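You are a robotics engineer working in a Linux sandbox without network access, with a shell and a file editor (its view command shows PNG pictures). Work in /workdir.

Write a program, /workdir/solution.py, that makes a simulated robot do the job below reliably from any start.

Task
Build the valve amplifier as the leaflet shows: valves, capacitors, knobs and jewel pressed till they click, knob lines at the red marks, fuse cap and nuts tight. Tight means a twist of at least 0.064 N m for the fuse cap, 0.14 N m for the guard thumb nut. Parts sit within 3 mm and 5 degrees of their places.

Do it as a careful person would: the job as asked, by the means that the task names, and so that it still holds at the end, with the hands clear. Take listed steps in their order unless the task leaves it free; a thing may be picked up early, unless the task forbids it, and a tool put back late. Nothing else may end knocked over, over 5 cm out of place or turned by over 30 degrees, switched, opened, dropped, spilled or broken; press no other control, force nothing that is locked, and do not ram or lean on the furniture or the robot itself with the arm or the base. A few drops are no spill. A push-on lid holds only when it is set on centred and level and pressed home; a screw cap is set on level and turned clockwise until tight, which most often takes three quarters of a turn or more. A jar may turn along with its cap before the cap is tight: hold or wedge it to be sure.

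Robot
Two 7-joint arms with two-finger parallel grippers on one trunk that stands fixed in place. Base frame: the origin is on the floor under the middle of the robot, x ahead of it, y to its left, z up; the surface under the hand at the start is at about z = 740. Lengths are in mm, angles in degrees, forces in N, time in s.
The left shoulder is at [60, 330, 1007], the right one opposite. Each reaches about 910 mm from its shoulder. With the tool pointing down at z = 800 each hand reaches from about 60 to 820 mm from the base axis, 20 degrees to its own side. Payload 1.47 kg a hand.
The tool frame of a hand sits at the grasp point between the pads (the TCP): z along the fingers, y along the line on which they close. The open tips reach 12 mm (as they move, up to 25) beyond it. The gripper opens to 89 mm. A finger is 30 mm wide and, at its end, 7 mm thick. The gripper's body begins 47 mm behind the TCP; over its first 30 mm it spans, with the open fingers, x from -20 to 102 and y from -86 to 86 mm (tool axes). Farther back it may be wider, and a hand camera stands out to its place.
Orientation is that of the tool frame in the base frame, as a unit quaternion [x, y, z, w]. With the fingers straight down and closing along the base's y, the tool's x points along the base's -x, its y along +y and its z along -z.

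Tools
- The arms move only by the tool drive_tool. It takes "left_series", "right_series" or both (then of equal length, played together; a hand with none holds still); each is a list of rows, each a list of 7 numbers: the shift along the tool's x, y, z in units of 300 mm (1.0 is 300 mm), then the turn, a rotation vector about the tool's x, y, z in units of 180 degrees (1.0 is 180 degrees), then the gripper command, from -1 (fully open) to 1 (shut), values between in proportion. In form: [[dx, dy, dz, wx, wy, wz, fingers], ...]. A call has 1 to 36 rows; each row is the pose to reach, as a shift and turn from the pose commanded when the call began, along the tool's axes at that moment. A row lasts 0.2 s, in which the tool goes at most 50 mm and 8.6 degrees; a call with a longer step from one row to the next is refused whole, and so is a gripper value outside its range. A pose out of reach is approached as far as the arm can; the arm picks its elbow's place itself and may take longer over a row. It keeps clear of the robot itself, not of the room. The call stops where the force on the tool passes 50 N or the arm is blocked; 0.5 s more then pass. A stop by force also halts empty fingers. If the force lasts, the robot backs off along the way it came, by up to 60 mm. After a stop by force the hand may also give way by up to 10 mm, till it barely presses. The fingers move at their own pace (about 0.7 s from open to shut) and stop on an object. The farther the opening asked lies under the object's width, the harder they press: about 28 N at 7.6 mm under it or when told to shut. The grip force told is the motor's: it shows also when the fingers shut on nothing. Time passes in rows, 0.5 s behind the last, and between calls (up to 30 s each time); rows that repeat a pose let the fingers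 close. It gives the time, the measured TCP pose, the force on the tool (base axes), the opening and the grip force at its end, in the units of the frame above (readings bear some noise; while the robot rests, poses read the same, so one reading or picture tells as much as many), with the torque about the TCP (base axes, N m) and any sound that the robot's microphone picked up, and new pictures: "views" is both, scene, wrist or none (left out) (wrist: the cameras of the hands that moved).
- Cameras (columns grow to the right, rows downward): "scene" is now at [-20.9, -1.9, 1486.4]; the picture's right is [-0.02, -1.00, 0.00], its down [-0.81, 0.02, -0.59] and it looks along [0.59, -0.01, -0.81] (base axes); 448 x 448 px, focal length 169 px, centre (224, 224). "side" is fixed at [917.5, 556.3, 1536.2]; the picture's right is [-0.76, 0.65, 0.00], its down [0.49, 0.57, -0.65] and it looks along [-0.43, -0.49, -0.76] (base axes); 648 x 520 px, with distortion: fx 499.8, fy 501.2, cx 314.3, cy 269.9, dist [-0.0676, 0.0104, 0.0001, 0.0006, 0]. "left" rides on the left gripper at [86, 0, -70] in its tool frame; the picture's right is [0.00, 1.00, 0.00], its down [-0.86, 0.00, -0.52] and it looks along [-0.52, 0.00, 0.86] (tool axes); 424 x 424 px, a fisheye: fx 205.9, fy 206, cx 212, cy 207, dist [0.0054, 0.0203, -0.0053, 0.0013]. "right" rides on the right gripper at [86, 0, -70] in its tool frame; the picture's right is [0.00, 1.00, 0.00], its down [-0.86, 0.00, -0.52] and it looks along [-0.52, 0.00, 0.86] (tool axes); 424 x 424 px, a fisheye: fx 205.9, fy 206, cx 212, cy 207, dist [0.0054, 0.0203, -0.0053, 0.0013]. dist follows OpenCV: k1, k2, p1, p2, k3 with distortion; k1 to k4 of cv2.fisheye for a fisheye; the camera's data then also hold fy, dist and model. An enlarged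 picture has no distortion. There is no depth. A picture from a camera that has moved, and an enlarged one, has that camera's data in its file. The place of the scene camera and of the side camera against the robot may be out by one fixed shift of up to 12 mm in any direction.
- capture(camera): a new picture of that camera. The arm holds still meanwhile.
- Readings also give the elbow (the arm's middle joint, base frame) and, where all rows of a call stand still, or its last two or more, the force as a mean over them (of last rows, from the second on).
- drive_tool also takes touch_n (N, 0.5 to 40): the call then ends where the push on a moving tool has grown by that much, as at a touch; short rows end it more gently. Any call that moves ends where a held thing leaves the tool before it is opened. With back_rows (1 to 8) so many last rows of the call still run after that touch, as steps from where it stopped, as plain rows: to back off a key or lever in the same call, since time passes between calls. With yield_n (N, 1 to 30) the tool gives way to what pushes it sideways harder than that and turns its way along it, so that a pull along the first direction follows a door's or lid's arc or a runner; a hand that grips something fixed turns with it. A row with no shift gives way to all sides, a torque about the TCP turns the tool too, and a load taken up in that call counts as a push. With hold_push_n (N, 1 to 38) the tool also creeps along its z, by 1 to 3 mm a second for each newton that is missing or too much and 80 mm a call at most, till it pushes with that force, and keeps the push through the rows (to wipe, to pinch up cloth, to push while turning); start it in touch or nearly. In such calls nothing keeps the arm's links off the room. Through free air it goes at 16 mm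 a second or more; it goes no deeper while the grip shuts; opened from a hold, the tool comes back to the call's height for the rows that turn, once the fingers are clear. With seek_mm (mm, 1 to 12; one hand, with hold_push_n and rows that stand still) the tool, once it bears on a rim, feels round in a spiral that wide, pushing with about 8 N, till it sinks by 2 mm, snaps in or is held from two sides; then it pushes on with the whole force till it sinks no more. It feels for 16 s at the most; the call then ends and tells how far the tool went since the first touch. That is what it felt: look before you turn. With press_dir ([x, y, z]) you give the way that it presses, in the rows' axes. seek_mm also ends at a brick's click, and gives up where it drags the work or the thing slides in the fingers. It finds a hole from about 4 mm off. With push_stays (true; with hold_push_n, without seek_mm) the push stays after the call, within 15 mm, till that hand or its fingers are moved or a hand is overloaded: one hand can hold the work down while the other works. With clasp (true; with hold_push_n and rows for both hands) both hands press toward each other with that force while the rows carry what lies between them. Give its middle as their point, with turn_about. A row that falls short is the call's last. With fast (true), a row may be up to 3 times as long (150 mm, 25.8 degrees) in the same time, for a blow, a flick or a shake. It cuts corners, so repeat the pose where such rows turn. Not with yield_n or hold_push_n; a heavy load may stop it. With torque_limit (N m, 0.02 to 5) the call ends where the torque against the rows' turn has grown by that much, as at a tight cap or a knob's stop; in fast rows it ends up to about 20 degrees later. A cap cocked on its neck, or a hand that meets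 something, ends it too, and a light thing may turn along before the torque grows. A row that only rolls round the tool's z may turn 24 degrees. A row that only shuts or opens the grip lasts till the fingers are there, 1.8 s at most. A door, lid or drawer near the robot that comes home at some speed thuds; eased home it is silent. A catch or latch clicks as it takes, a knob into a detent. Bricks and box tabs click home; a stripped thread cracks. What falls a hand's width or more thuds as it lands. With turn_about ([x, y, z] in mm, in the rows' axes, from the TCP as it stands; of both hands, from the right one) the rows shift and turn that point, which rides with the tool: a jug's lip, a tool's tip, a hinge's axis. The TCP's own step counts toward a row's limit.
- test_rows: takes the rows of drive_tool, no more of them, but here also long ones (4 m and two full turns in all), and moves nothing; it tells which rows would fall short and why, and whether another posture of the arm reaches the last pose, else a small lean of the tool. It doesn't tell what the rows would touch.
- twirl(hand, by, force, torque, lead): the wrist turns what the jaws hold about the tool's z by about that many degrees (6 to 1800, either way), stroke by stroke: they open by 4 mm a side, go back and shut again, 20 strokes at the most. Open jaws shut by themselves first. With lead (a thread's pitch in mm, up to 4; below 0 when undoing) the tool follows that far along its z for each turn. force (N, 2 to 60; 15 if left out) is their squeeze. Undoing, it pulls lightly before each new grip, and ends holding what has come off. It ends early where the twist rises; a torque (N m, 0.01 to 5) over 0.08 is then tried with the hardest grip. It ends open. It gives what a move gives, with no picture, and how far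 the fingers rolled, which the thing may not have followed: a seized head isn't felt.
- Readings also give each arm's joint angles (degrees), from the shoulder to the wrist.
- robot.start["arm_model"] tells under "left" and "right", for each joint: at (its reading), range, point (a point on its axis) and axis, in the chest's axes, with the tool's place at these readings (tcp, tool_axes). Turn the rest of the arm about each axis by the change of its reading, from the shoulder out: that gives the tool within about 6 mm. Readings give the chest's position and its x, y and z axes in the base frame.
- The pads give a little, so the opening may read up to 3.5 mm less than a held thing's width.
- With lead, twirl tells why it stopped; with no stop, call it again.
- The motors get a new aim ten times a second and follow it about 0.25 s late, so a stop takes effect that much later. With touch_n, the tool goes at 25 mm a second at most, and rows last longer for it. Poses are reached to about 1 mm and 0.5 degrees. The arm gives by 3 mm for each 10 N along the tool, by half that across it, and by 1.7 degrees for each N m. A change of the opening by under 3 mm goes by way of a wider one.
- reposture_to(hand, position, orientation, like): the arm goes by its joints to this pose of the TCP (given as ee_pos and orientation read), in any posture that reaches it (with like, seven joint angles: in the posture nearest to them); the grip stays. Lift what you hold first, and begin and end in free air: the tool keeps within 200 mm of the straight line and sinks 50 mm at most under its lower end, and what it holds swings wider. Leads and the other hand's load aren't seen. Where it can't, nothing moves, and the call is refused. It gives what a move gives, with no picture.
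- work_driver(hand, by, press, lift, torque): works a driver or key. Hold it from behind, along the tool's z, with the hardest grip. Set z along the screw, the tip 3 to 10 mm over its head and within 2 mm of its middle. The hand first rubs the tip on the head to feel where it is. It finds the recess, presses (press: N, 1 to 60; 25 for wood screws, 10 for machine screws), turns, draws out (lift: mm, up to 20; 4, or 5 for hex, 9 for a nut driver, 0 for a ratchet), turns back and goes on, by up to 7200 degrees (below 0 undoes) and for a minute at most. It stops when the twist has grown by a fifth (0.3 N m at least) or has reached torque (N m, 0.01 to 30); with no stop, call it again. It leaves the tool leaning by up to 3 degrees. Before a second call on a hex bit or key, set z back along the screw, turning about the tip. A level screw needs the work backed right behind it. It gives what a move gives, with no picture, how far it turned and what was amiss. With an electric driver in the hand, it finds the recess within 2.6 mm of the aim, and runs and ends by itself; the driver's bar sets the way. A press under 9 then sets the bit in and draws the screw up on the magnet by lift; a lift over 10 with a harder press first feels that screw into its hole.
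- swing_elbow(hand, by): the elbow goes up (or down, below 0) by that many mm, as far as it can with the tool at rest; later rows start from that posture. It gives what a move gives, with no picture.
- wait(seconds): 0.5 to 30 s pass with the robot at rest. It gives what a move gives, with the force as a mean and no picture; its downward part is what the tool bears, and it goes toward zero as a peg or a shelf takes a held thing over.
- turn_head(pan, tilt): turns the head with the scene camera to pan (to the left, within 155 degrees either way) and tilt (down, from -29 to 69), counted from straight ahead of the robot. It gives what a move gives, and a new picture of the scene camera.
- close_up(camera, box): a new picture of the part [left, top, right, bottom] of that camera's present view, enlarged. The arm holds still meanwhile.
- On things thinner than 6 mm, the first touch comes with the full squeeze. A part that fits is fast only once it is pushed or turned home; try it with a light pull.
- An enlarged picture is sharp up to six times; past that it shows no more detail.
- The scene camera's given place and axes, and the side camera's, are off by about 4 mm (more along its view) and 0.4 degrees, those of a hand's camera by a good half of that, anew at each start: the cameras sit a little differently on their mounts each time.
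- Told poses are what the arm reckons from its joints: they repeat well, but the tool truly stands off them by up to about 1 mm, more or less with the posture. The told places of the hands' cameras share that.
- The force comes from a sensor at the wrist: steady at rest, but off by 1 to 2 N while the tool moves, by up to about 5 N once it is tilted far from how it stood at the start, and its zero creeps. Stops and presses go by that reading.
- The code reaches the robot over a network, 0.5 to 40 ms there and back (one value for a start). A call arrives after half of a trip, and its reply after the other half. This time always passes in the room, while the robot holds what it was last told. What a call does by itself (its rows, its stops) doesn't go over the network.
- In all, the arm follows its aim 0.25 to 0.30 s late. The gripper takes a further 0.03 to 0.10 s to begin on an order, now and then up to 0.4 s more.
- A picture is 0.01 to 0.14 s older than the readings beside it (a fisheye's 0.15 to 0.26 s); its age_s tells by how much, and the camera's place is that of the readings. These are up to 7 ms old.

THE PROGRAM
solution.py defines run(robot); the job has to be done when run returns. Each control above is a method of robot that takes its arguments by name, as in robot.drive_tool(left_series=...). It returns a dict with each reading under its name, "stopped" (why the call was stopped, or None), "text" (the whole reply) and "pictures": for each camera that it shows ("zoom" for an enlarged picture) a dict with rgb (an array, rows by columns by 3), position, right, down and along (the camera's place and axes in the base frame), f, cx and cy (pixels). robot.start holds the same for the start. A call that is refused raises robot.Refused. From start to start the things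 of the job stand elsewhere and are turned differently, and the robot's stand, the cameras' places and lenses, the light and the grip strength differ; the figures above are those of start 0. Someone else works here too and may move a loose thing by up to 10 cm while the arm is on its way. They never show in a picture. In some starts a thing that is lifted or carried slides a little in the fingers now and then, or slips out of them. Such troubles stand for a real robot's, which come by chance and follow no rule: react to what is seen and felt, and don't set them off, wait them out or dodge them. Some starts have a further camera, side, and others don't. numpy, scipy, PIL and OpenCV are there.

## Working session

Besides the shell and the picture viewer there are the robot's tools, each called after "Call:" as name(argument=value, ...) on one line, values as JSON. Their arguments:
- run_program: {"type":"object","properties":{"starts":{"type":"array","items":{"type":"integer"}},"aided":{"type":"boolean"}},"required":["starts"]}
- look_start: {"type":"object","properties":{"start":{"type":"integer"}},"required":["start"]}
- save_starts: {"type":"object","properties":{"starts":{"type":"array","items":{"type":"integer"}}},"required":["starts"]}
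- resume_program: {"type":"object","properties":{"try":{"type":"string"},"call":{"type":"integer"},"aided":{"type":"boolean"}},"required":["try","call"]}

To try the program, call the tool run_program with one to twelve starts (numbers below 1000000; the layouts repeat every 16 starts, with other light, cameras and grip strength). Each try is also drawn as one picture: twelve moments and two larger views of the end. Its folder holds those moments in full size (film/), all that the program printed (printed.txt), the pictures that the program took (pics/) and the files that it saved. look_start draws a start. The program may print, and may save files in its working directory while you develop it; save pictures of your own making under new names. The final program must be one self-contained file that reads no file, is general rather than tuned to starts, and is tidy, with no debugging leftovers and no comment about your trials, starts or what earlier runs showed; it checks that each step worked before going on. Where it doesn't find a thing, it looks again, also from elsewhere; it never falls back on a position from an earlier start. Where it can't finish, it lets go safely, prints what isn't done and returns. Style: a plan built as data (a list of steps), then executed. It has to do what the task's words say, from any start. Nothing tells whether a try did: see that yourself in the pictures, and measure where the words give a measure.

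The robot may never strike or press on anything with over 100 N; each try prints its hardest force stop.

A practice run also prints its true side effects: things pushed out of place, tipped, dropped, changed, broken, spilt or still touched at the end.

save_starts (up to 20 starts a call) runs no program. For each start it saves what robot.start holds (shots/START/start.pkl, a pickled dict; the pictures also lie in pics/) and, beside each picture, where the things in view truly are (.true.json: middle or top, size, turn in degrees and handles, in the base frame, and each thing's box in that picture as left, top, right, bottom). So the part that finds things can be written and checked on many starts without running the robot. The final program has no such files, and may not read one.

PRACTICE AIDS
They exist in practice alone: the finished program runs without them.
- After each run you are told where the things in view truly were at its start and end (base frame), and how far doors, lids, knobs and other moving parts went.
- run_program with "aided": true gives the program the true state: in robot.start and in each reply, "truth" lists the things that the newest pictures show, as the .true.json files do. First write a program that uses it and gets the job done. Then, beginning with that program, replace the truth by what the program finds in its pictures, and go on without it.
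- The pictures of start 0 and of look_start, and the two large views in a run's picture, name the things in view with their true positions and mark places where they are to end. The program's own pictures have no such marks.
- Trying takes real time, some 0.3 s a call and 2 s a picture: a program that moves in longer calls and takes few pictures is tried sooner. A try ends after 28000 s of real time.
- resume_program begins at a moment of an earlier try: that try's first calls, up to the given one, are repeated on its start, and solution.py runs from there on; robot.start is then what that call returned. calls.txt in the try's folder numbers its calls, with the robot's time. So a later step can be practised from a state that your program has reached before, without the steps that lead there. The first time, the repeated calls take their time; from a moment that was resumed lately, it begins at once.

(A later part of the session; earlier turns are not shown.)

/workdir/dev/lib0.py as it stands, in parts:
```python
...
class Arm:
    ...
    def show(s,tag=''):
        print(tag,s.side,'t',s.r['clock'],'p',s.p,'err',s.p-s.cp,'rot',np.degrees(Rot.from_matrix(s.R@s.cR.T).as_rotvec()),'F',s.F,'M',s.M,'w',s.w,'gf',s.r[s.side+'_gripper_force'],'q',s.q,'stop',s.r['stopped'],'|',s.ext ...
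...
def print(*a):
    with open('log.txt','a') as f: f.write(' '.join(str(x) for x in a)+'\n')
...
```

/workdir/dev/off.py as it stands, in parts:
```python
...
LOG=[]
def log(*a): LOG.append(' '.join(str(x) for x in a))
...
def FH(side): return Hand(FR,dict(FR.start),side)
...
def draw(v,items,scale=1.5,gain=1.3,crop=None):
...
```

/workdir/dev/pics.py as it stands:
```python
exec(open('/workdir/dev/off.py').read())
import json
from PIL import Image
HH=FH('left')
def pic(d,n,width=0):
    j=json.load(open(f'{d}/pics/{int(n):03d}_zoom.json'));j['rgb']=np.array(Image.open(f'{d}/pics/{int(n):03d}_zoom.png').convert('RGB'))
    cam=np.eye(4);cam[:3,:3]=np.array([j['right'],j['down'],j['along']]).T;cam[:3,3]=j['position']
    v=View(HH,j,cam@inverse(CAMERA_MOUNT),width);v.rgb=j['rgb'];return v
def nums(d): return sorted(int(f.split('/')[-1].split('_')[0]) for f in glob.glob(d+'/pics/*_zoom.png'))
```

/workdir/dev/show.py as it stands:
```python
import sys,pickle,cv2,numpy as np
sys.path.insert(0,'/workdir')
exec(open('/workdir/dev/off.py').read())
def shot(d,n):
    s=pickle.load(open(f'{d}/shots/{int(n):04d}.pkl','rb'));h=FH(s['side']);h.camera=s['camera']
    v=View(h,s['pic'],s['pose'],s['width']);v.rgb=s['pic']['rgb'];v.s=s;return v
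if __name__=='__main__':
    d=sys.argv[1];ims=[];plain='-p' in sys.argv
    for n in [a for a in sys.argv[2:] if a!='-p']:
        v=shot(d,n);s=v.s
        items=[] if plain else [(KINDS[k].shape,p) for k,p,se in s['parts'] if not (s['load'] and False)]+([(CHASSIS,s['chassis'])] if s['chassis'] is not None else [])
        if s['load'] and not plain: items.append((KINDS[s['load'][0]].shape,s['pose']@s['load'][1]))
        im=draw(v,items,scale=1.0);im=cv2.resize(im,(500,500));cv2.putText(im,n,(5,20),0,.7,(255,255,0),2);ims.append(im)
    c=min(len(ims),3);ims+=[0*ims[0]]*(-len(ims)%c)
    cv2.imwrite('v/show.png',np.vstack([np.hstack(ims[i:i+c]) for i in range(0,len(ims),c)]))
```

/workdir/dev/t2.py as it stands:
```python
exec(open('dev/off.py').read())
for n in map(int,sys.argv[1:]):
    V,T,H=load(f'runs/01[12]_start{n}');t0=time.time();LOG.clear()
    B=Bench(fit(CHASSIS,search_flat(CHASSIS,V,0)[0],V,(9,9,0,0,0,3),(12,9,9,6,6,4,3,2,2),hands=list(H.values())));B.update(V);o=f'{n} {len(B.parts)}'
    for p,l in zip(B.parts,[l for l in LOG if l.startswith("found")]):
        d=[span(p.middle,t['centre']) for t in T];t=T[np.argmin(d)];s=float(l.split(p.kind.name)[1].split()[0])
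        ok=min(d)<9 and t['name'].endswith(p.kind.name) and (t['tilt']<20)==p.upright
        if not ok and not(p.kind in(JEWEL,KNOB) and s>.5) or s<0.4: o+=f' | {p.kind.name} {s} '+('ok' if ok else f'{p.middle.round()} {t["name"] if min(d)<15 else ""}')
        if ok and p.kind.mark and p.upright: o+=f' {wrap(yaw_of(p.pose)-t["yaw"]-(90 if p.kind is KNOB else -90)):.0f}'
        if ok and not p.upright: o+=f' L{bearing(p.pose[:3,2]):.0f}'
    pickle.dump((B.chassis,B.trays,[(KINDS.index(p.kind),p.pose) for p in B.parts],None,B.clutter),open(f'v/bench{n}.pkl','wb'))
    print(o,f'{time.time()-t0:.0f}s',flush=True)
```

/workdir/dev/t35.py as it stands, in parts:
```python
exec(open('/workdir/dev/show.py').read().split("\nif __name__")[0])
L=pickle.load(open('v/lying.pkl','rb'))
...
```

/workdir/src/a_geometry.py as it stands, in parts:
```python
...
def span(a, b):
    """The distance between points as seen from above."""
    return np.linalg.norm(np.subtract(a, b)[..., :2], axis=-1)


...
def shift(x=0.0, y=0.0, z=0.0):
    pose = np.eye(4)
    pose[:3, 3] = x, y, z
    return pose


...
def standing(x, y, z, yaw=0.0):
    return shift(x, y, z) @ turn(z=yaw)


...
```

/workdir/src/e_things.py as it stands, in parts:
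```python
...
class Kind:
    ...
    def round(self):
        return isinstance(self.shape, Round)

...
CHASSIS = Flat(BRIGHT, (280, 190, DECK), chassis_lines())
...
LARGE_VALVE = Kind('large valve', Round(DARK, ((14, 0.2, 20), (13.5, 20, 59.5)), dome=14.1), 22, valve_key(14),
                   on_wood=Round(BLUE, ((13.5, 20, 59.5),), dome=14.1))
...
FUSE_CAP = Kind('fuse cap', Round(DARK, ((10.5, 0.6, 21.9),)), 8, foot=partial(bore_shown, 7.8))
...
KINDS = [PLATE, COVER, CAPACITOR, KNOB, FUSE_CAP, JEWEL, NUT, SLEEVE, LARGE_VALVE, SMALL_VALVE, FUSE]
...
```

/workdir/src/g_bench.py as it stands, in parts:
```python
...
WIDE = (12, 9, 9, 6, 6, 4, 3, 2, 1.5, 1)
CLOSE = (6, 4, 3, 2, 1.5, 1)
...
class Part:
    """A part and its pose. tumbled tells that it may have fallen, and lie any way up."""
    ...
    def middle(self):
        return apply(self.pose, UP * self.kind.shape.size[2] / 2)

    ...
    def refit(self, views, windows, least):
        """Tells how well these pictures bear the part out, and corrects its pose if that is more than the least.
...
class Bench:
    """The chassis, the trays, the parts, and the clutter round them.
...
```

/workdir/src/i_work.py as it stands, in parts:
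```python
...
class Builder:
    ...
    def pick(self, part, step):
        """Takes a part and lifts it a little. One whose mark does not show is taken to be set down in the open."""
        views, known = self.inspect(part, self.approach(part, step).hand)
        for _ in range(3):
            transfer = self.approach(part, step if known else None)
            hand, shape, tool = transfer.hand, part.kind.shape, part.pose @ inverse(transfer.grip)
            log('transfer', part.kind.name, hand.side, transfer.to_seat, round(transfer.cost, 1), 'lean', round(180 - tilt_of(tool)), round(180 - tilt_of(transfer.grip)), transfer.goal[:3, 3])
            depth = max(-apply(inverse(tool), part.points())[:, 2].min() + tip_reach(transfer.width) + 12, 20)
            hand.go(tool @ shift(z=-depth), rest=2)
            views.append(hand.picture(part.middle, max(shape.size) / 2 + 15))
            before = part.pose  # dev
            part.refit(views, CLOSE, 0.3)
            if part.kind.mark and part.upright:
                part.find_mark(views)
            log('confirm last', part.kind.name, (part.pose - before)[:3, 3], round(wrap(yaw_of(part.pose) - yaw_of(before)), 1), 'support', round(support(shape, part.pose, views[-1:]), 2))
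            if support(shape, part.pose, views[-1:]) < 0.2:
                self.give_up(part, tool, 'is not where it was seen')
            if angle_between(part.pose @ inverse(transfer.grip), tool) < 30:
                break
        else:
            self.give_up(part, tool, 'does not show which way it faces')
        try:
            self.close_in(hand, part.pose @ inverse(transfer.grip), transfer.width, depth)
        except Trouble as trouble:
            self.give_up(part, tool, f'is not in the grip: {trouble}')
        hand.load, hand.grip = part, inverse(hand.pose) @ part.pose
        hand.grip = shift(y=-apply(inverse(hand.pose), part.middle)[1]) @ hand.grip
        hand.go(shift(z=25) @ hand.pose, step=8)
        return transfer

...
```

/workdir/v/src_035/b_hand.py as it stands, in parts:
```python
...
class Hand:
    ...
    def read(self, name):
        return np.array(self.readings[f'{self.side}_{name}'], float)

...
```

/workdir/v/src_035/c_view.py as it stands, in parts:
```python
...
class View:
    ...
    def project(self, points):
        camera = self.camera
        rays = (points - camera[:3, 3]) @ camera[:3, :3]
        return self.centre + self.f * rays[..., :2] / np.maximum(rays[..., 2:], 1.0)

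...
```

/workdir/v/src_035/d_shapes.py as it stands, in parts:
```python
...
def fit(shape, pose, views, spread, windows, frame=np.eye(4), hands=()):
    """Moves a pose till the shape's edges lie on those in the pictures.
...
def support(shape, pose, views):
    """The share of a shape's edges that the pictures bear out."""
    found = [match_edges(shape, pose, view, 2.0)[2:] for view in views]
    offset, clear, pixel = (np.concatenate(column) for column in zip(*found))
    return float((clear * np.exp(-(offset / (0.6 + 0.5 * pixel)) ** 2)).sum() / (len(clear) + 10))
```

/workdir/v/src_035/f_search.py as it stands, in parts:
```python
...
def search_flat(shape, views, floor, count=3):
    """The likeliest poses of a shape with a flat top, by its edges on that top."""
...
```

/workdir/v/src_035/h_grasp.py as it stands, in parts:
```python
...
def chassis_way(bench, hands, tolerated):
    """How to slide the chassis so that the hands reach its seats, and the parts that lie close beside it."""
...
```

View /workdir/v/a.png

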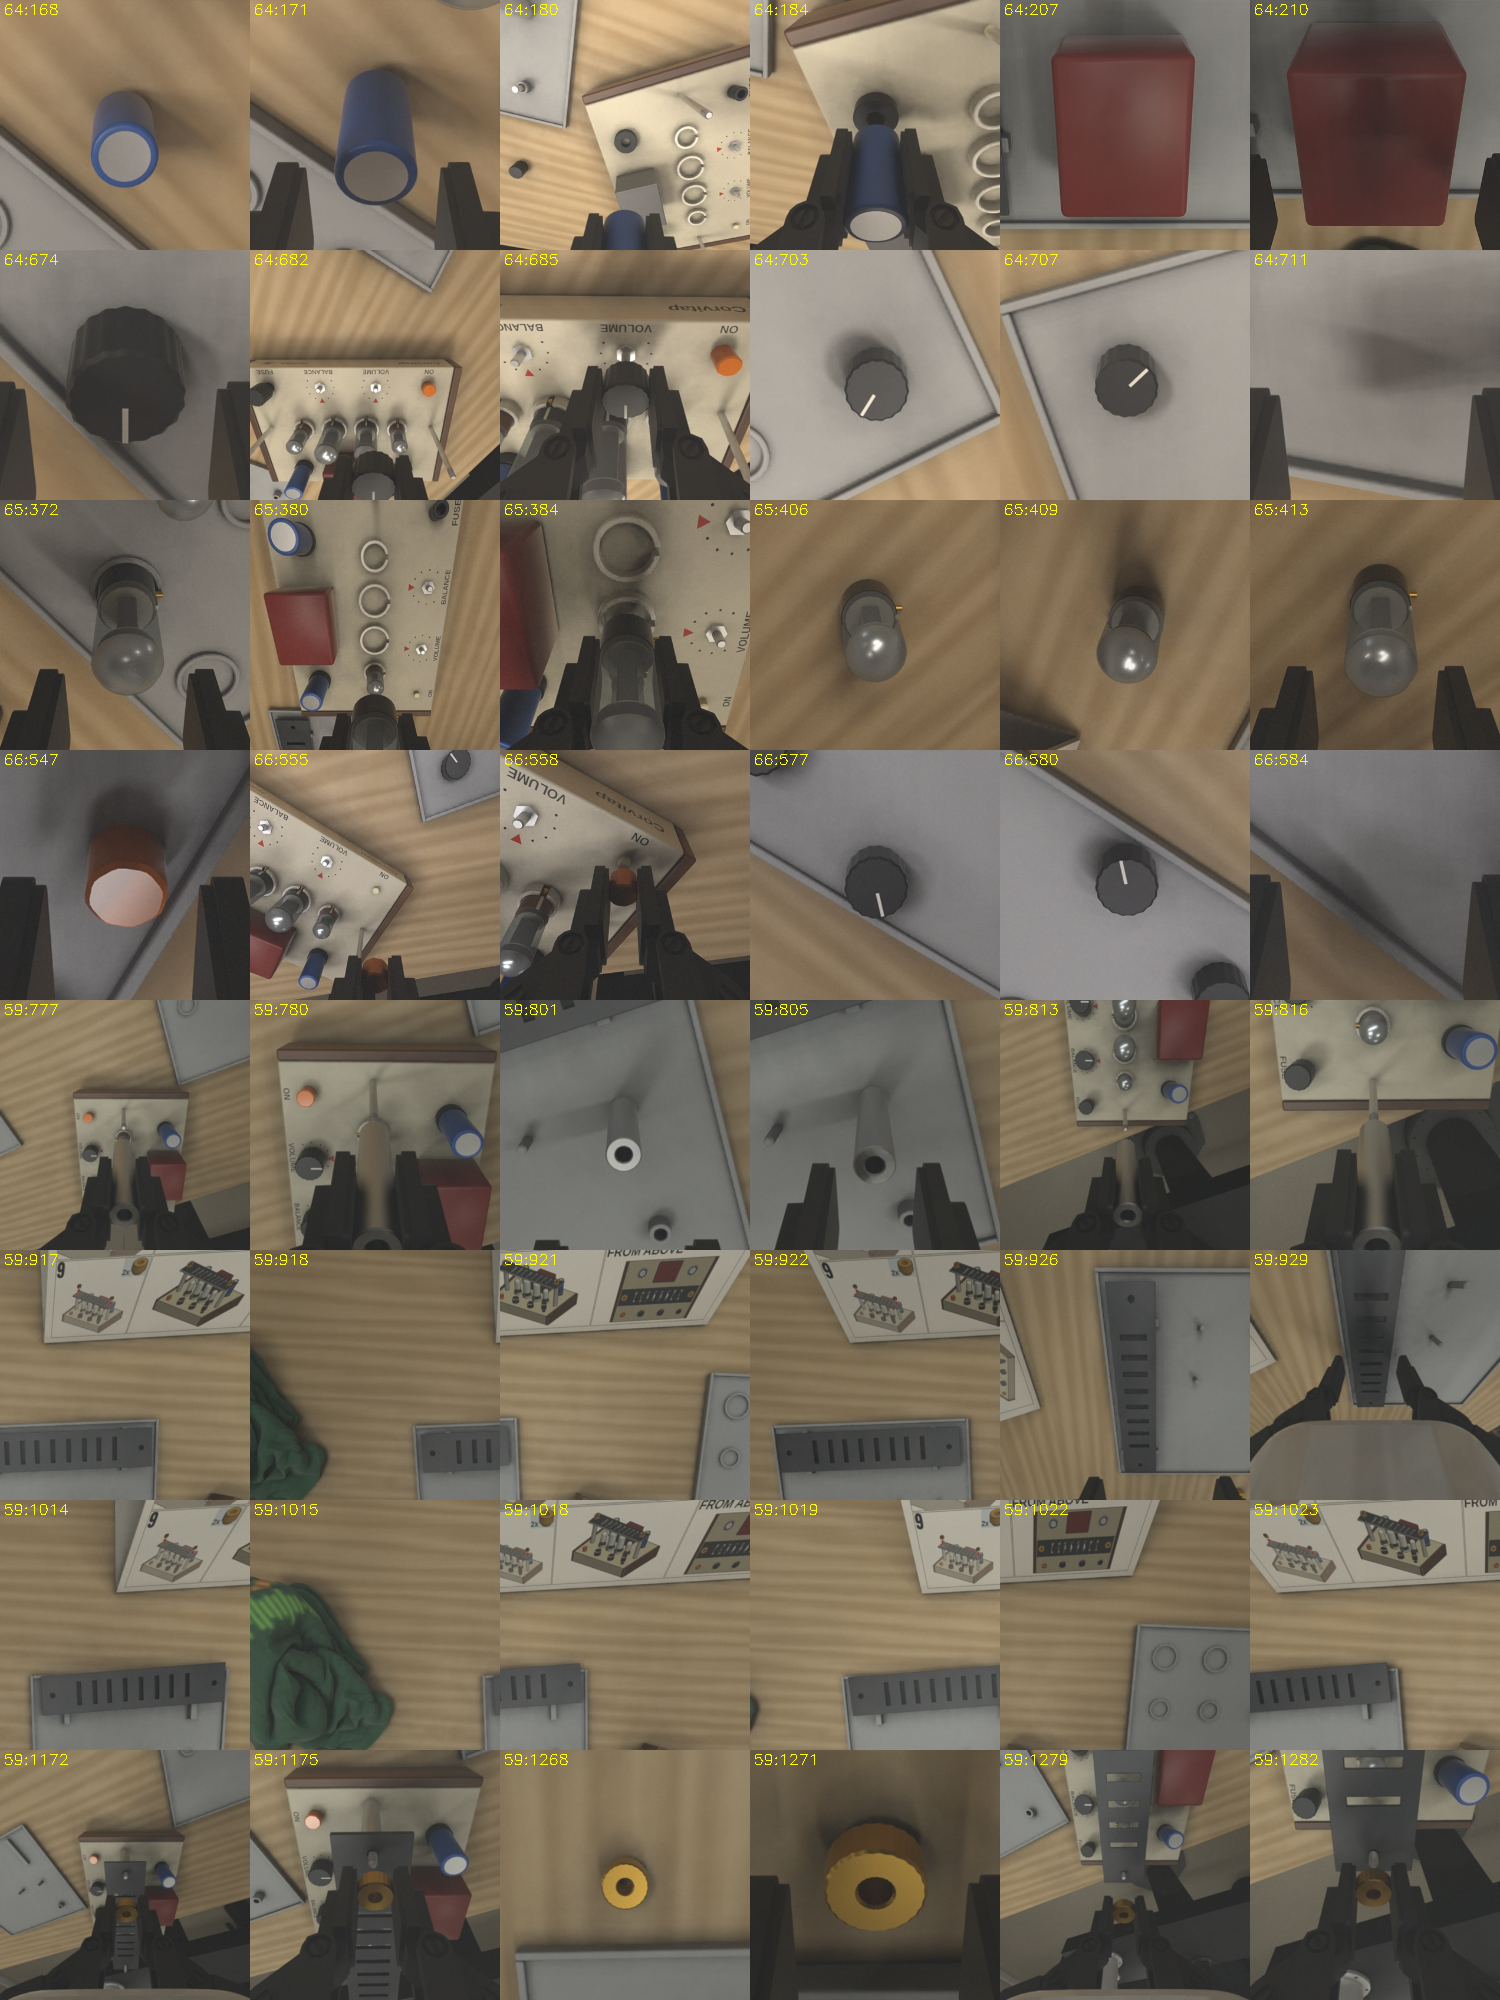

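```bash
cd /workdir && cat > dev/t38.py <<'E'
exec(open('/workdir/dev/pics.py').read())
d='runs/035_start65';N=nums(d)
C=[pic(d,n,0) for n in N[:18]+N[44:52]]
ch=fit(CHASSIS,standing(545,20,740,-90),C,(9,9,0,0,0,3),WIDE,hands=[HH]);print(support(CHASSIS,ch,C))
V=[pic(d,n,38) for n in (406,409,413)]
K=LARGE_VALVE
for sh in K.shape,K.on_wood:
  for k in 2,3:
    pose=fit(sh,shift(767,-287,740),V[:k],(5,5,.15,0,0,0),CLOSE)
    print(k,pose[:3,3],[[round(support(s,pose,[v]),2) for v in V] for s in (K.shape,K.on_wood)])
cv2.imwrite('v/a.png',np.hstack([cv2.resize(draw(v,[(K.shape,pose)],gain=1.8),(500,500)) for v in V]))
E
OMP_NUM_THREADS=1 python3 dev/t38.py
```

```text
0.8556824766117768
2 [ 765.74 -288.79  739.97] [[0.59, 0.69, 0.13], [0.56, 0.43, 0.09]]
3 [ 765.99 -288.74  739.98] [[0.62, 0.55, 0.16], [0.55, 0.37, 0.12]]
2 [ 765.61 -288.79  739.95] [[0.56, 0.72, 0.13], [0.57, 0.44, 0.09]]
3 [ 766.01 -288.44  739.95] [[0.6, 0.5, 0.17], [0.56, 0.33, 0.15]]
```

View /workdir/v/a.png

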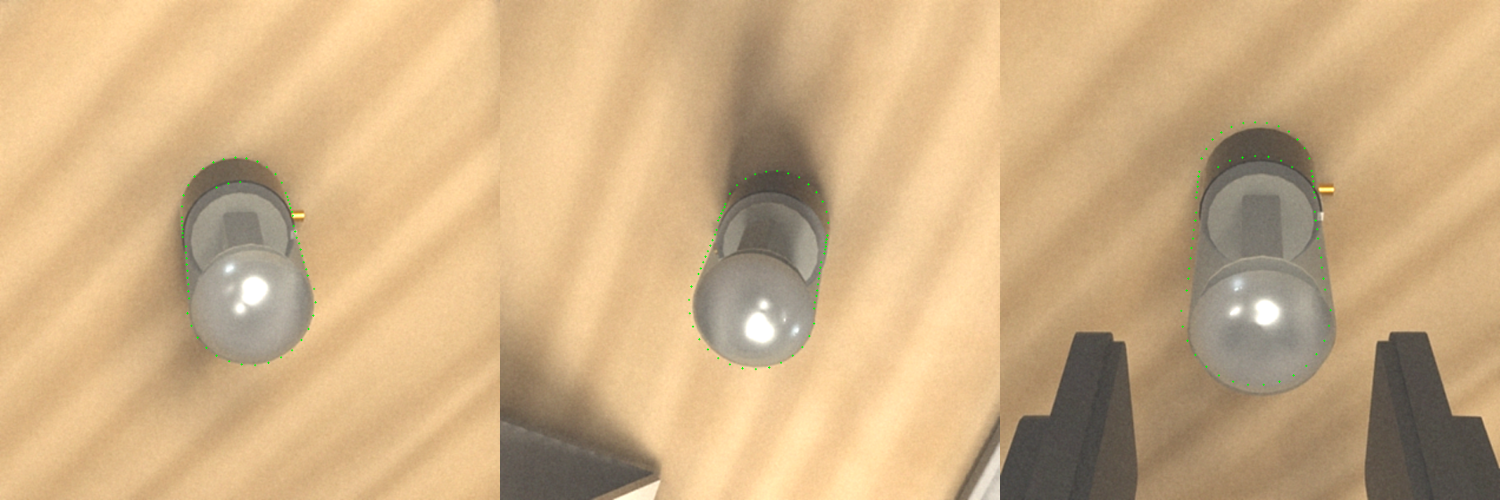

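```bash
cd /workdir && grep -h "^confirm last" runs/02*/log.txt runs/03*/log.txt | awk '{print $NF}' | sort -n | awk '{a[NR]=$1}END{print NR; for(i=1;i<=25;i++) printf "%s ",a[i]; print "";print a[int(NR*.1)],a[int(NR*.25)],a[int(NR/2)]}'; grep -H "^confirm last" runs/02*/log.txt runs/03*/log.txt | awk '$NF<0.42' | cut -c1-150; grep -h "^calibrated" runs/02[01]*/log.txt runs/034*/log.txt | sed 's/array//g' | cut -c1-250
```

```text
484
0.0 0.02 0.04 0.07 0.14 0.19 0.2 0.22 0.22 0.24 0.25 0.25 0.26 0.28 0.3 0.31 0.32 0.32 0.32 0.32 0.33 0.33 0.33 0.35 0.35 
0.41 0.53 0.62
runs/020_start32/log.txt:confirm last large valve [0.17 0.57 0.02] 1.1 support 0.35
runs/020_start32/log.txt:confirm last fuse [-0.23 -0.11  0.03] 0.0 support 0.3
runs/020_start32/log.txt:confirm last fuse cap [-0.    0.01 -0.  ] 0.0 support 0.0
runs/020_start32/log.txt:confirm last knob [-0.    0.34 -0.1 ] -0.1 support 0.39
runs/020_start33/log.txt:confirm last transformer cover [-0.52  0.04 -0.04] -0.2 support 0.37
runs/020_start33/log.txt:confirm last small valve [0.26 0.37 0.01] 0.9 support 0.35
runs/020_start33/log.txt:confirm last large valve [0.34 0.01 0.05] -0.4 support 0.41
runs/020_start33/log.txt:confirm last fuse [ 0.01 -0.14  0.02] 0.0 support 0.38
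runs/020_start34/log.txt:confirm last transformer cover [-0.45 -0.06 -0.1 ] -0.1 support 0.35
runs/020_start34/log.txt:confirm last fuse [-0.16  0.13  0.02] 0.0 support 0.35
runs/020_start35/log.txt:confirm last fuse [-0.09 -0.18  0.02] -0.0 support 0.32
runs/020_start36/log.txt:confirm last small valve [0.02 0.05 0.02] -0.1 support 0.41
runs/020_start36/log.txt:confirm last small valve [ 0.27 -0.06  0.06] 0.3 support 0.41
runs/020_start37/log.txt:confirm last fuse [ 0.08 -0.39 -0.01] 0.0 support 0.4
runs/020_start37/log.txt:confirm last fuse cap [ 0.08  0.04 -0.01] -0.0 support 0.04
runs/020_start37/log.txt:confirm last fuse cap [ 0.03 -0.02 -0.01] -0.0 support 0.02
runs/021_start39/log.txt:confirm last transformer cover [-0.33 -0.3  -0.07] -0.1 support 0.41
runs/021_start39/log.txt:confirm last fuse [0.08 0.   0.01] 0.0 support 0.28
runs/021_start40/log.txt:confirm last fuse [ 0.07 -0.04  0.  ] 0.0 support 0.37
runs/021_start41/log.txt:confirm last fuse [-0.05 -0.25  0.02] 0.0 support 0.36
runs/021_start42/log.txt:confirm last small valve [-0.08  0.61  0.03] 2.5 support 0.41
runs/021_start43/log.txt:confirm last large valve [ 1.32 -0.21 -0.  ] -2.7 support 0.36
runs/021_start43/log.txt:confirm last fuse [ 0.08 -0.35  0.02] -0.0 support 0.31
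runs/021_start44/log.txt:confirm last fuse [ 0.   -0.07  0.01] 0.0 support 0.33
runs/021_start45/log.txt:confirm last capacitor [ 0.24 -0.02 -0.05] -0.2 support 0.39
runs/024_start42/log.txt:confirm last small valve [-0.07  0.39  0.04] 1.8 support 0.35
runs/029_start42/log.txt:confirm last knob [-0.07  0.49  0.06] -3.6 support 0.41
runs/030_start40/log.txt:confirm last fuse [-0.04  0.24 -0.  ] -0.0 support 0.37
runs/033_start40/log.txt:confirm last fuse cap [-0.01 -0.07  0.08] 0.1 support 0.33
runs/034_start32/log.txt:confirm last large valve [0.07 0.43 0.01] 0.7 support 0.22
runs/034_start32/log.txt:confirm last fuse [-0.24  0.07  0.02] 0.0 support 0.25
runs/034_start32/log.txt:confirm last jewel [ 0.31  0.71 -0.02] -0.0 support 0.41
runs/034_start32/log.txt:confirm last knob [ 0.1   0.28 -0.09] -0.2 support 0.39
runs/034_start32/log.txt:confirm last knob [-0.19  0.36  0.01] -3.0 support 0.41
runs/034_start35/log.txt:confirm last large valve [ 0.27 -0.04 -0.01] -0.5 support 0.19
runs/034_start35/log.txt:confirm last large valve [-0.18  0.3  -0.02] 0.3 support 0.32
runs/034_start35/log.txt:confirm last fuse [-0.25  0.16  0.02] 0.0 support 0.24
runs/034_start35/log.txt:confirm last fuse cap [ 0.05 -0.24  0.03] -0.1 support 0.32
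runs/034_start38/log.txt:confirm last large valve [ 0.08 -0.43  0.03] 0.3 support 0.36
runs/034_start41/log.txt:confirm last fuse [0.08 0.06 0.  ] -0.0 support 0.41
runs/034_start41/log.txt:confirm last fuse [-0.08  0.    0.03] 0.0 support 0.33
runs/034_start44/log.txt:confirm last large valve [0.04 0.05 0.01] -0.2 support 0.4
runs/034_start44/log.txt:confirm last fuse [-0.15  0.18  0.01] -0.0 support 0.26
runs/034_start44/log.txt:confirm last fuse [-0.14  0.04  0.07] -0.0 support 0.22
runs/034_start44/log.txt:confirm last fuse cap [-0.14 -0.08 -0.  ] -0.1 support 0.2
runs/034_start44/log.txt:confirm last jewel [-0.15 -0.14 -0.06] 0.1 support 0.32
runs/034_start45/log.txt:confirm last capacitor [0.1  0.82 0.02] 0.1 support 0.41
runs/034_start45/log.txt:confirm last transformer cover [-1.2   0.07  0.  ] -1.8 support 0.25
runs/034_start45/log.txt:confirm last fuse cap [-0.31  0.2   0.03] 0.0 support 0.41
runs/034_start45/log.txt:confirm last fuse cap [ 0.39 -0.02  0.03] -0.0 support 0.14
runs/034_start45/log.txt:confirm last fuse cap [0.06 0.   0.04] -0.0 support 0.07
calibrated [478.99 -27.81 740.  ] 29.095584034604286 [0.826783363229502, 0.8614142663601969] [(([1.22, 0.44, 1.11]), ([ 0.02, -0.26,  0.32])), (([-0.58,  0.53,  2.68]), ([-0.16,  0.13,  0.1 ]))]
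calibrated [545.05  19.89 740.  ] -89.97362619008092 [0.807629578230454, 0.8419844912989244] [(([-0.06,  0.31, -4.35]), ([-0.32,  0.02, -0.09])), (([ 0.81, -2.33, -4.98]), ([-0.01,  0.15, -0.06]))]
calibrated [628.31 -79.19 740.  ] 30.638754302543834 [0.840571566956169, 0.830441563061469] [(([ 0.33,  2.89, -3.19]), ([ 0.08, -0.02,  0.07])), (([-0.56, -0.39, -0.95]), ([-0.22, -0.06,  0.11]))]
calibrated [ 589.53 -116.71  740.  ] 9.756808286168212 [0.7484490748798095, 0.6225408073326943] [(([-1.65,  0.92, -3.74]), ([ 0.12,  0.21, -0.15])), (([ 0.19, -0.29,  0.98]), ([ 0.16, -0.26, -0.01]))]
calibrated [556.49 -19.37 740.  ] -25.57310823891556 [0.8784649767731224, 0.8607551590285274] [(([0.51, 2.55, 1.87]), ([-0.29, -0.29, -0.03])), (([ 1.21,  0.97, -0.65]), ([-0.11,  0.08, -0.05]))]
calibrated [696.39 -73.93 740.  ] 8.378858782173607 [0.8469902180156252, 0.8587286806816702] [(([-0.84, -0.62, -0.57]), ([0.21, 0.07, 0.08])), (([ 2.27,  2.98, -1.79]), ([-0.11, -0.2 , -0.2 ]))]
calibrated [556.92 -33.27 740.  ] -66.58027407092165 [0.880531330936471, 0.8868654951065016] [(([ 1.05, -0.64,  1.6 ]), ([ 0.13,  0.08, -0.08])), (([ 0.22,  2.56, -6.09]), ([ 0.14,  0.15, -0.19]))]
calibrated [558.7  -42.09 740.  ] 179.2779279673336 [0.8690667651479488, 0.8631752854804257] [(([-0.01,  0.31, -4.06]), ([-0.14,  0.05, -0.27])), (([ 0.37, -1.06, -0.92]), ([-0.08,  0.04,  0.11]))]
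calibrated [495.03  29.99 740.  ] -161.1589372664867 [0.856927882628848, 0.8065189108012965] [(([ 1.15,  1.92, -3.48]), ([-0.15,  0.04, -0.11])), (([0.15, 0.47, 0.89]), ([-0.03, -0.03,  0.11]))]
calibrated [424.38 -33.76 740.  ] -134.63716790489028 [0.8146348095856023, 0.791290088433236] [(([-0.67,  1.83,  2.63]), ([-0.24,  0.05, -0.17])), (([-1.65,  3.69, -1.71]), ([ 0.08, -0.11, -0.1 ]))]
calibrated [608.42 -10.67 740.  ] 162.70873579400256 [0.7625114847588148, 0.7890062779272632] [(([-0.5 ,  1.16, -1.2 ]), ([ 0.06, -0.22,  0.09])), (([1.39, 0.99, 0.3 ]), ([ 0.22, -0.29, -0.12]))]
calibrated [667.89 100.23 740.  ] 173.68167584623808 [0.8423977145923276, 0.8679451583252235] [(([-0.51,  0.4 , -4.22]), ([0.03, 0.04, 0.1 ])), (([-3.41,  1.67,  0.55]), ([0.02, 0.05, 0.07]))]
calibrated [590.22   0.91 740.  ] 157.59260910428165 [0.7713259903519833, 0.802691713665752] [(([-2.44,  1.33, -1.24]), ([0.02, 0.15, 0.12])), (([-0.56,  3.03, -1.85]), ([ 0.12, -0.12, -0.14]))]
calibrated [627.36  82.83 740.  ] -94.43315110621552 [0.6889370316895546, 0.7341916363433811] [(([ 1.03,  0.68, -1.24]), ([-0.12, -0.12,  0.21])), (([ 0.54,  0.44, -5.31]), ([-0.03, -0.32,  0.05]))]
calibrated [478.99 -27.82 740.  ] 29.07655137055907 [0.83750547405992, 0.859751756346015] [(([1.53, 0.52, 1.05]), ([ 0.02, -0.29,  0.33])), (([-0.61,  0.58,  2.68]), ([-0.16,  0.13,  0.11]))]
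calibrated [ 589.47 -116.84  740.  ] 9.708993331598547 [0.7280272750747782, 0.652409905117032] [(([-1.33,  1.02, -3.81]), ([ 0.11,  0.18, -0.12])), (([-0.  , -0.3 ,  0.88]), ([ 0.19, -0.21,  0.07]))]
calibrated [556.89 -33.35 740.  ] -66.58799971645804 [0.8601351609287434, 0.8852535275367872] [(([ 0.99, -0.56,  1.66]), ([ 0.12,  0.08, -0.06])), (([ 0.31,  2.72, -6.11]), ([ 0.14,  0.16, -0.18]))]
calibrated [424.42 -33.7  740.  ] -134.61495877431904 [0.8475901536520373, 0.7904322635393856] [(([-0.76,  1.74,  2.57]), ([-0.24,  0.07, -0.19])), (([-1.76,  3.39, -1.66]), ([ 0.08, -0.09, -0.11]))]
calibrated [590.38   1.   740.  ] 157.61417334662215 [0.7948736402068011, 0.828555099500456] [(([-1.97,  0.86, -1.04]), ([0.02, 0.11, 0.08])), (([-0.69,  3.01, -1.91]), ([ 0.13, -0.1 , -0.15]))]
calibrated [627.45  82.82 740.  ] -94.42966716162026 [0.6391710717534791, 0.698931361977223] [(([ 0.86,  0.77, -1.4 ]), ([-0.1 , -0.12,  0.21])), (([ 0.65,  0.38, -5.2 ]), ([-0.04, -0.32,  0.07]))]
```

```bash
cd /workdir && cat > dev/t39.py <<'E'
exec(open('/workdir/dev/show.py').read().split("\nif __name__")[0])
R=[]
for f in sorted(glob.glob('runs/0[23]*/log.txt')):
    d=f[:-8];n=None
    for l in open(f):
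        if l.rstrip().endswith(' picture') and l.strip().startswith('#'): n=int(l.split()[0][1:])
        if l.startswith('confirm last') and float(l.split()[-1])<0.36:
            name=l[13:l.index(' [')]
            try: v=shot(d,n)
            except Exception: continue
            c=np.array(v.s['pic']['rgb'].shape[1::-1])/2
            P=[Part(KINDS[k],p) for k,p,se in v.s['parts'] if KINDS[k].name==name and not se]
            if not P: continue
            p=min(P,key=lambda p:np.linalg.norm(v.project(p.middle[None])[0]-c))
            t=[t for t in v.s['truth'] or [] if t['name'].endswith(name)]
            off=min([span(x['centre'],p.middle) for x in t]+[999])
            m=p.middle;s=p.refit([v],CLOSE[2:],0)
            print(d[5:],n,name,l.split()[-1],'->',round(s,2),'moved',round(float(span(m,p.middle)),1),'true off',round(float(off),1))
E
OMP_NUM_THREADS=1 python3 dev/t39.py
```

```text
020_start32 347 large valve 0.35 -> 0.65 moved 2.0 true off 1.9
020_start32 419 fuse 0.3 -> 0.28 moved 0.7 true off 0.3
020_start32 451 fuse cap 0.0 -> 0.01 moved 1.4 true off 100.6
020_start33 244 small valve 0.35 -> 0.37 moved 0.6 true off 0.4
020_start34 203 transformer cover 0.35 -> 0.4 moved 0.9 true off 0.6
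020_start34 773 fuse 0.35 -> 0.3 moved 0.5 true off 0.8
020_start35 424 fuse 0.32 -> 0.3 moved 0.6 true off 0.2
020_start37 519 fuse cap 0.04 -> 0.2 moved 3.0 true off 0.8
020_start37 602 fuse cap 0.02 -> 0.02 moved 0.7 true off 96.1
021_start39 491 fuse 0.28 -> 0.34 moved 0.3 true off 1.0
021_start43 454 fuse 0.31 -> 0.29 moved 0.9 true off 1.3
021_start44 549 fuse 0.33 -> 0.28 moved 0.2 true off 0.5
024_start42 246 small valve 0.35 -> 0.55 moved 1.1 true off 2.2
033_start40 544 fuse cap 0.33 -> 0.49 moved 2.9 true off 1.0
034_start32 304 large valve 0.22 -> 0.67 moved 2.3 true off 2.1
034_start32 382 fuse 0.25 -> 0.27 moved 0.7 true off 0.2
034_start35 285 large valve 0.19 -> 0.6 moved 1.9 true off 2.3
034_start35 491 large valve 0.32 -> 0.46 moved 0.3 true off 2.8
034_start35 663 fuse 0.24 -> 0.32 moved 1.0 true off 0.2
034_start35 804 fuse cap 0.32 -> 0.64 moved 1.4 true off 1.8
034_start41 548 fuse 0.33 -> 0.29 moved 0.8 true off 0.4
034_start44 1466 fuse 0.26 -> 0.28 moved 0.5 true off 0.7
034_start44 1575 fuse 0.22 -> 0.27 moved 1.1 true off 1.1
034_start44 1739 fuse cap 0.2 -> 0.36 moved 4.2 true off 1.2
034_start44 2236 jewel 0.32 -> 0.55 moved 1.1 true off 999.0
034_start45 357 transformer cover 0.25 -> 0.25 moved 1.5 true off 0.2
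034_start45 2516 fuse cap 0.14 -> 0.23 moved 2.0 true off 1.7
034_start45 2618 fuse cap 0.07 -> 0.09 moved 2.7 true off 1.0
```

```bash
cd /workdir && python3 - <<'E'
exec(open('/workdir/dev/show.py').read().split("\nif __name__")[0])
ims=[]
for d,n in (('020_start37',519),('034_start45',2516),('034_start45',2618),('034_start44',1739)):
    v=shot('runs/'+d,n);ims.append(cv2.resize(draw(v,[(KINDS[k].shape,p) for k,p,se in v.s['parts'] if KINDS[k] is FUSE_CAP],gain=1.6),(380,380)))
cv2.imwrite('v/a.png',np.hstack(ims))
E
```

```text
(no output)
```

View /workdir/v/a.png

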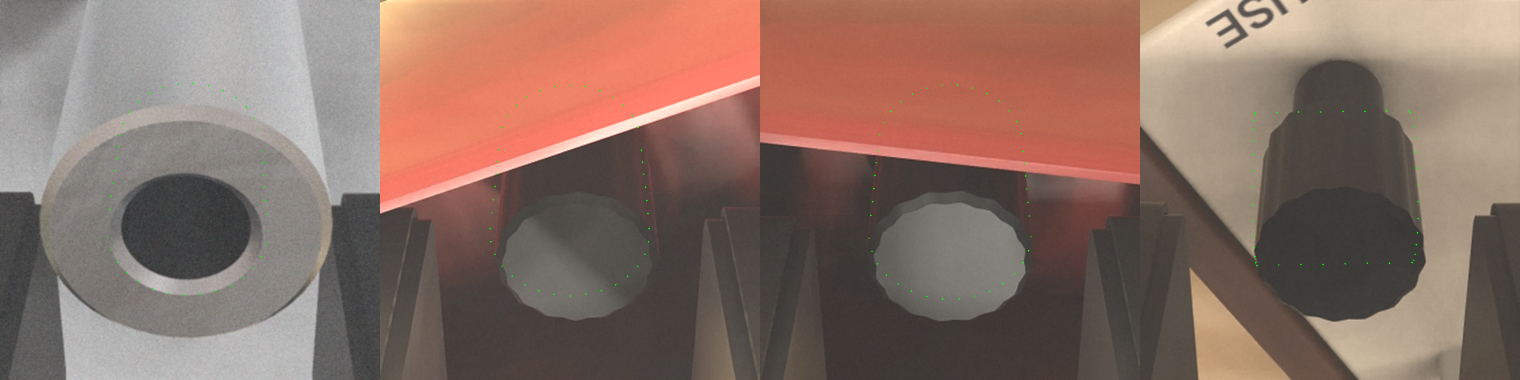

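```bash
cd /workdir && python3 - <<'E'
def sub(f,a,b):
    s=open(f).read();assert s.count(a)==1,(f,a,s.count(a));open(f,'w').write(s.replace(a,b))
sub('src/i_work.py',"if support(shape, part.pose, views[-1:]) < 0.2:","if support(shape, part.pose, views[-1:]) < 0.2 and part.refit(views[-1:], CLOSE, 0.4) < 0.4:")
E
python3 build.py; export OMP_NUM_THREADS=1; (timeout 500 python3 dev/t2.py 28 17 > v/t2a.txt 2>&1 &); timeout 500 python3 dev/t2.py 29 23 > v/t2b.txt 2>&1; sleep 8; cut -c1-220 v/t2a.txt v/t2b.txt; cp solution.py v/final_036.py; rm -rf v/src_036; cp -r src v/src_036
```

```text
1794 lines; longest 120
28 17 -0 -1 -2 1 L-15 L-9 L11 68s
29 17 0 -0 -1 0 -0 L59 44s
23 17 -1 0 1 -0 0 1 L6 44s
```

Call:
run_program(starts=[68,69,70,71,72,73,74,75,76,77])

```text
start 68: the simulator could not run this start; take another

start 69: the simulator could not run this start; take another

start 70: the simulator could not run this start; take another

start 71: the simulator could not run this start; take another

start 72: the simulator could not run this start; take another

start 73: the simulator could not run this start; take another

start 74: the program ran to its end; ended at 2042 s after 1197 calls; force stops 0; side effects: none; picture: runs/036_start74/film.png
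truly, at the start (base frame, mm): amplifier chassis middle [609.0, -10.0, 815.0], turned 163.0 degrees; guard plate middle [754.0, 316.0, 757.0], turned -87.0 degrees; transformer cover middle [668.0, 402.0, 771.0], turned -94.0 degrees; fuse middle [600.0, 224.0, 762.0], turned -87.0 degrees; spacer sleeve middle [675.0, 288.0, 788.0], turned -87.0 degrees; spacer sleeve middle [678.0, 228.0, 788.0], turned -87.0 degrees; fuse cap middle [572.0, 258.0, 757.0], turned -132.0 degrees; guard thumb nut middle [426.0, 356.0, 747.0], turned -30.0 degrees; guard thumb nut middle [465.0, 308.0, 747.0], turned 47.0 degrees; large valve middle [786.0, -178.0, 776.0], turned 97.0 degrees; small valve middle [651.0, -180.0, 767.0], turned 28.0 degrees; capacitor middle [633.0, -369.0, 773.0], turned 19.0 degrees; pointer knob middle [596.0, -264.0, 755.0], turned -70.0 degrees; large valve middle [879.0, -313.0, 776.0], turned 100.0 degrees; small valve middle [641.0, -309.0, 773.0], turned 137.0 degrees; capacitor middle [695.0, -444.0, 773.0], turned -145.0 degrees
truly, at the end (base frame, mm): amplifier chassis middle [543.0, 8.0, 815.0], turned 156.0 degrees; guard plate middle [548.0, 18.0, 876.0], turned -24.0 degrees; transformer cover middle [518.0, -48.0, 814.0], turned 156.0 degrees; fuse middle [481.0, 113.0, 805.0], turned -22.0 degrees; spacer sleeve middle [650.0, -28.0, 831.0], turned 176.0 degrees; spacer sleeve middle [446.0, 65.0, 831.0], turned -92.0 degrees; fuse cap middle [481.0, 113.0, 814.0], turned 114.0 degrees; guard thumb nut middle [650.0, -28.0, 885.0], turned -42.0 degrees; guard thumb nut middle [446.0, 65.0, 885.0], turned -26.0 degrees; large valve middle [569.0, 11.0, 825.0], turned 156.0 degrees; small valve middle [491.0, 47.0, 817.0],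 turned 156.0 degrees; capacitor middle [589.0, -79.0, 818.0], turned -51.0 degrees; pointer knob middle [540.0, 86.0, 800.0], turned 155.0 degrees; large valve middle [529.0, 29.0, 825.0], turned 155.0 degrees; small valve middle [607.0, -6.0, 816.0], turned 154.0 degrees; capacitor middle [447.0, -15.0, 818.0], turned -173.0 degrees
starting over: the transformer cover slipped out of the fingers
starting over: the transformer cover is not where it was seen
The amplifier is built.

start 75: the simulator could not run this start; take another

start 76: the simulator could not run this start; take another

start 77: the simulator could not run this start; take another
```

```bash
cd /workdir; df -h . /tmp | cat; free -m; ls -la runs | tail -14; for d in runs/036_*; do echo $d $(ls $d | tr '\n' ' ') $(ls $d/pics 2>/dev/null | wc -l) $(tail -1 $d/calls.txt 2>/dev/null); done; ps aux --sort=-%mem | head -6 | cut -c1-160
```

```text
Filesystem      Size  Used Avail Use% Mounted on
/dev/vda        252G  9.7G   72G  12% /
/dev/vda        252G  9.7G   72G  12% /
               total        used        free      shared  buff/cache   available
Mem:            3984         378        3473          13         378        3606
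Swap:              0           0           0
drwxr-xr-x   4 agent agent 4096 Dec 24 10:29 035_start64
drwxr-xr-x   4 agent agent 4096 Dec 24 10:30 035_start65
drwxr-xr-x   4 agent agent 4096 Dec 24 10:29 035_start66
drwxr-xr-x   4 agent agent 4096 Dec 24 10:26 035_start67
drwxr-xr-x   4 agent agent 4096 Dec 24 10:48 036_start68
drwxr-xr-x   4 agent agent 4096 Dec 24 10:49 036_start69
drwxr-xr-x   4 agent agent 4096 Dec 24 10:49 036_start70
drwxr-xr-x   4 agent agent 4096 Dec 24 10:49 036_start71
drwxr-xr-x   4 agent agent 4096 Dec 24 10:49 036_start72
drwxr-xr-x   4 agent agent 4096 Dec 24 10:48 036_start73
drwxr-xr-x   4 agent agent 4096 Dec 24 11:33 036_start74
drwxr-xr-x   4 agent agent 4096 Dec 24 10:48 036_start75
drwxr-xr-x   4 agent agent 4096 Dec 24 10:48 036_start76
drwxr-xr-x   4 agent agent 4096 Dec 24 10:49 036_start77
runs/036_start68 pics printed.txt solution.py 112
runs/036_start69 pics printed.txt solution.py 112
runs/036_start70 pics printed.txt solution.py 112
runs/036_start71 pics printed.txt solution.py 112
runs/036_start72 pics printed.txt solution.py 112
runs/036_start73 pics printed.txt solution.py 112
runs/036_start74 calls.txt film film.png pics printed.txt solution.py 474 1197 2041.8 s drive_tool
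runs/036_start75 pics printed.txt solution.py 112
runs/036_start76 pics printed.txt solution.py 112
runs/036_start77 pics printed.txt solution.py 112
USER       PID %CPU %MEM    VSZ   RSS TTY      STAT START   TIME COMMAND
root         1  0.4  0.3  66652 14616 ?        S<Ll Dec23   4:22 /process_api --firecracker-init --addr 0.0.0.0:2024 --max-ws-buffer-size 32768 --block-local-co
agent    31674  0.0  0.1   7112  4232 ?        R    11:34   0:00 ps aux --sort=-%mem
agent    31676  0.0  0.0   7696  3324 ?        S    11:34   0:00 cut -c1-160
agent      444  0.0  0.0   6068  3304 ?        Ss   Dec23   0:00 bash /dev/fd/3
```

```bash
cd /workdir && cat > dev/t40.py <<'E'
exec(open('/workdir/dev/pics.py').read())
import cProfile,pstats,resource
d=sys.argv[1];N=nums(d);H=[FH('right'),FH('left')]
def pv(n,h):
    v=pic(d,n,0);v.hand=h;return v
V=[pv(n,H[k>=18]) for k,n in enumerate(N[:36])];C=[pv(n,H[k<8]) for k,n in enumerate(N[36:52])]
t=time.process_time();c=search_flat(CHASSIS,V,0)[0];print('search',time.process_time()-t)
t=time.process_time();c=fit(CHASSIS,c,V+C,(9,9,0,0,0,3),WIDE,hands=H);print('fit',time.process_time()-t,support(CHASSIS,c,V+C))
B=Bench(c);t=time.process_time();pr=cProfile.Profile();pr.runcall(B.update,V);print('update',time.process_time()-t,len(B.parts),'MB',resource.getrusage(0).ru_maxrss/1e3)
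t=time.process_time();chassis_way(B,H,10);print('way',time.process_time()-t)
print(*[l for l in LOG if l.startswith('found')],sep='\n')
pstats.Stats(pr).sort_stats('cumtime').print_stats(22)
E
OMP_NUM_THREADS=1 python3 dev/t40.py runs/036_start76 | cut -c1-150
```

```text
search 1.4024731789999998
fit 0.6909644449999996 0.6701008495998096
update 88.084398746 17 MB 584.464
way 1.0818175329999917
found guard plate 0.59 [749.49 335.61 757.07] up 0
found transformer cover 0.44 [661.08 412.   771.  ] up 0
found knob 0.84 [ 562.93 -309.79  754.87] up 0
found knob 0.78 [ 585.01 -237.05  754.88] up 0
found fuse cap 0.71 [530.69 331.37 750.95] up 0
found jewel 0.78 [ 578.49 -349.13  752.86] up 0
found thumb nut 0.58 [809.5  500.23 747.01] up 0
found thumb nut 0.58 [604.47 419.11 753.02] up 0
found sleeve 0.67 [669.57 251.22 788.42] up 0
found sleeve 0.67 [669.49 311.5  788.42] up 0
found large valve 0.67 [ 801.81 -122.7   776.85] up 0
found small valve 0.79 [ 628.14 -227.68  774.27] up 0
found small valve 0.57 [ 651.13 -278.48  774.25] up 0
found fuse 0.68 [591.46 251.19 762.02] up 0
found capacitor 0.6 [ 888.63 -335.77  752.39] lying 90
found capacitor 0.52 [ 690.2  -372.62  758.44] lying 90
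found large valve 0.62 [ 820.22 -283.23  753.47] lying 90
         52720660 function calls (52706622 primitive calls) in 88.025 seconds

   Ordered by: cumulative time
   List reduced from 306 to 22 due to restriction <22>

   ncalls  tottime  percall  cumtime  percall filename:lineno(function)
        1    0.004    0.004   88.025   88.025 src/g_bench.py:101(update)
       35    0.003    0.000   84.183    2.405 src/g_bench.py:191(find)
       13    0.044    0.003   51.476    3.960 src/g_bench.py:160(candidates)
       15    0.775    0.052   43.905    2.927 src/f_search.py:101(search_round)
   109944    3.491    0.000   41.369    0.000 src/d_shapes.py:124(edges_seen)
    11741    2.936    0.000   33.438    0.003 src/f_search.py:86(agreement)
      217    0.007    0.000   30.706    0.142 src/g_bench.py:39(refit)
    65808    1.493    0.000   27.078    0.000 src/d_shapes.py:135(match_edges)
    98640    4.488    0.000   26.758    0.000 src/d_shapes.py:105(edges)
      291    1.844    0.006   22.432    0.077 src/d_shapes.py:156(fit)
   249432    0.799    0.000   10.430    0.000 src/d_shapes.py:23(stroke)
   316662    9.800    0.000   10.230    0.000 src/c_view.py:39(project)
     4532    0.067    0.000    9.287    0.002 src/d_shapes.py:195(support)
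  1059673    3.154    0.000    9.160    0.000 src/a_geometry.py:36(unit)
  1910675    9.157    0.000    9.157    0.000 {method 'reduce' of 'numpy.ufunc' objects}
        6    0.306    0.051    9.090    1.515 src/f_search.py:23(search_flat)
   467543    0.241    0.000    6.147    0.000 {method 'sum' of 'numpy.ndarray' objects}
   275586    0.566    0.000    6.024    0.000 src/c_view.py:7(sample)
```

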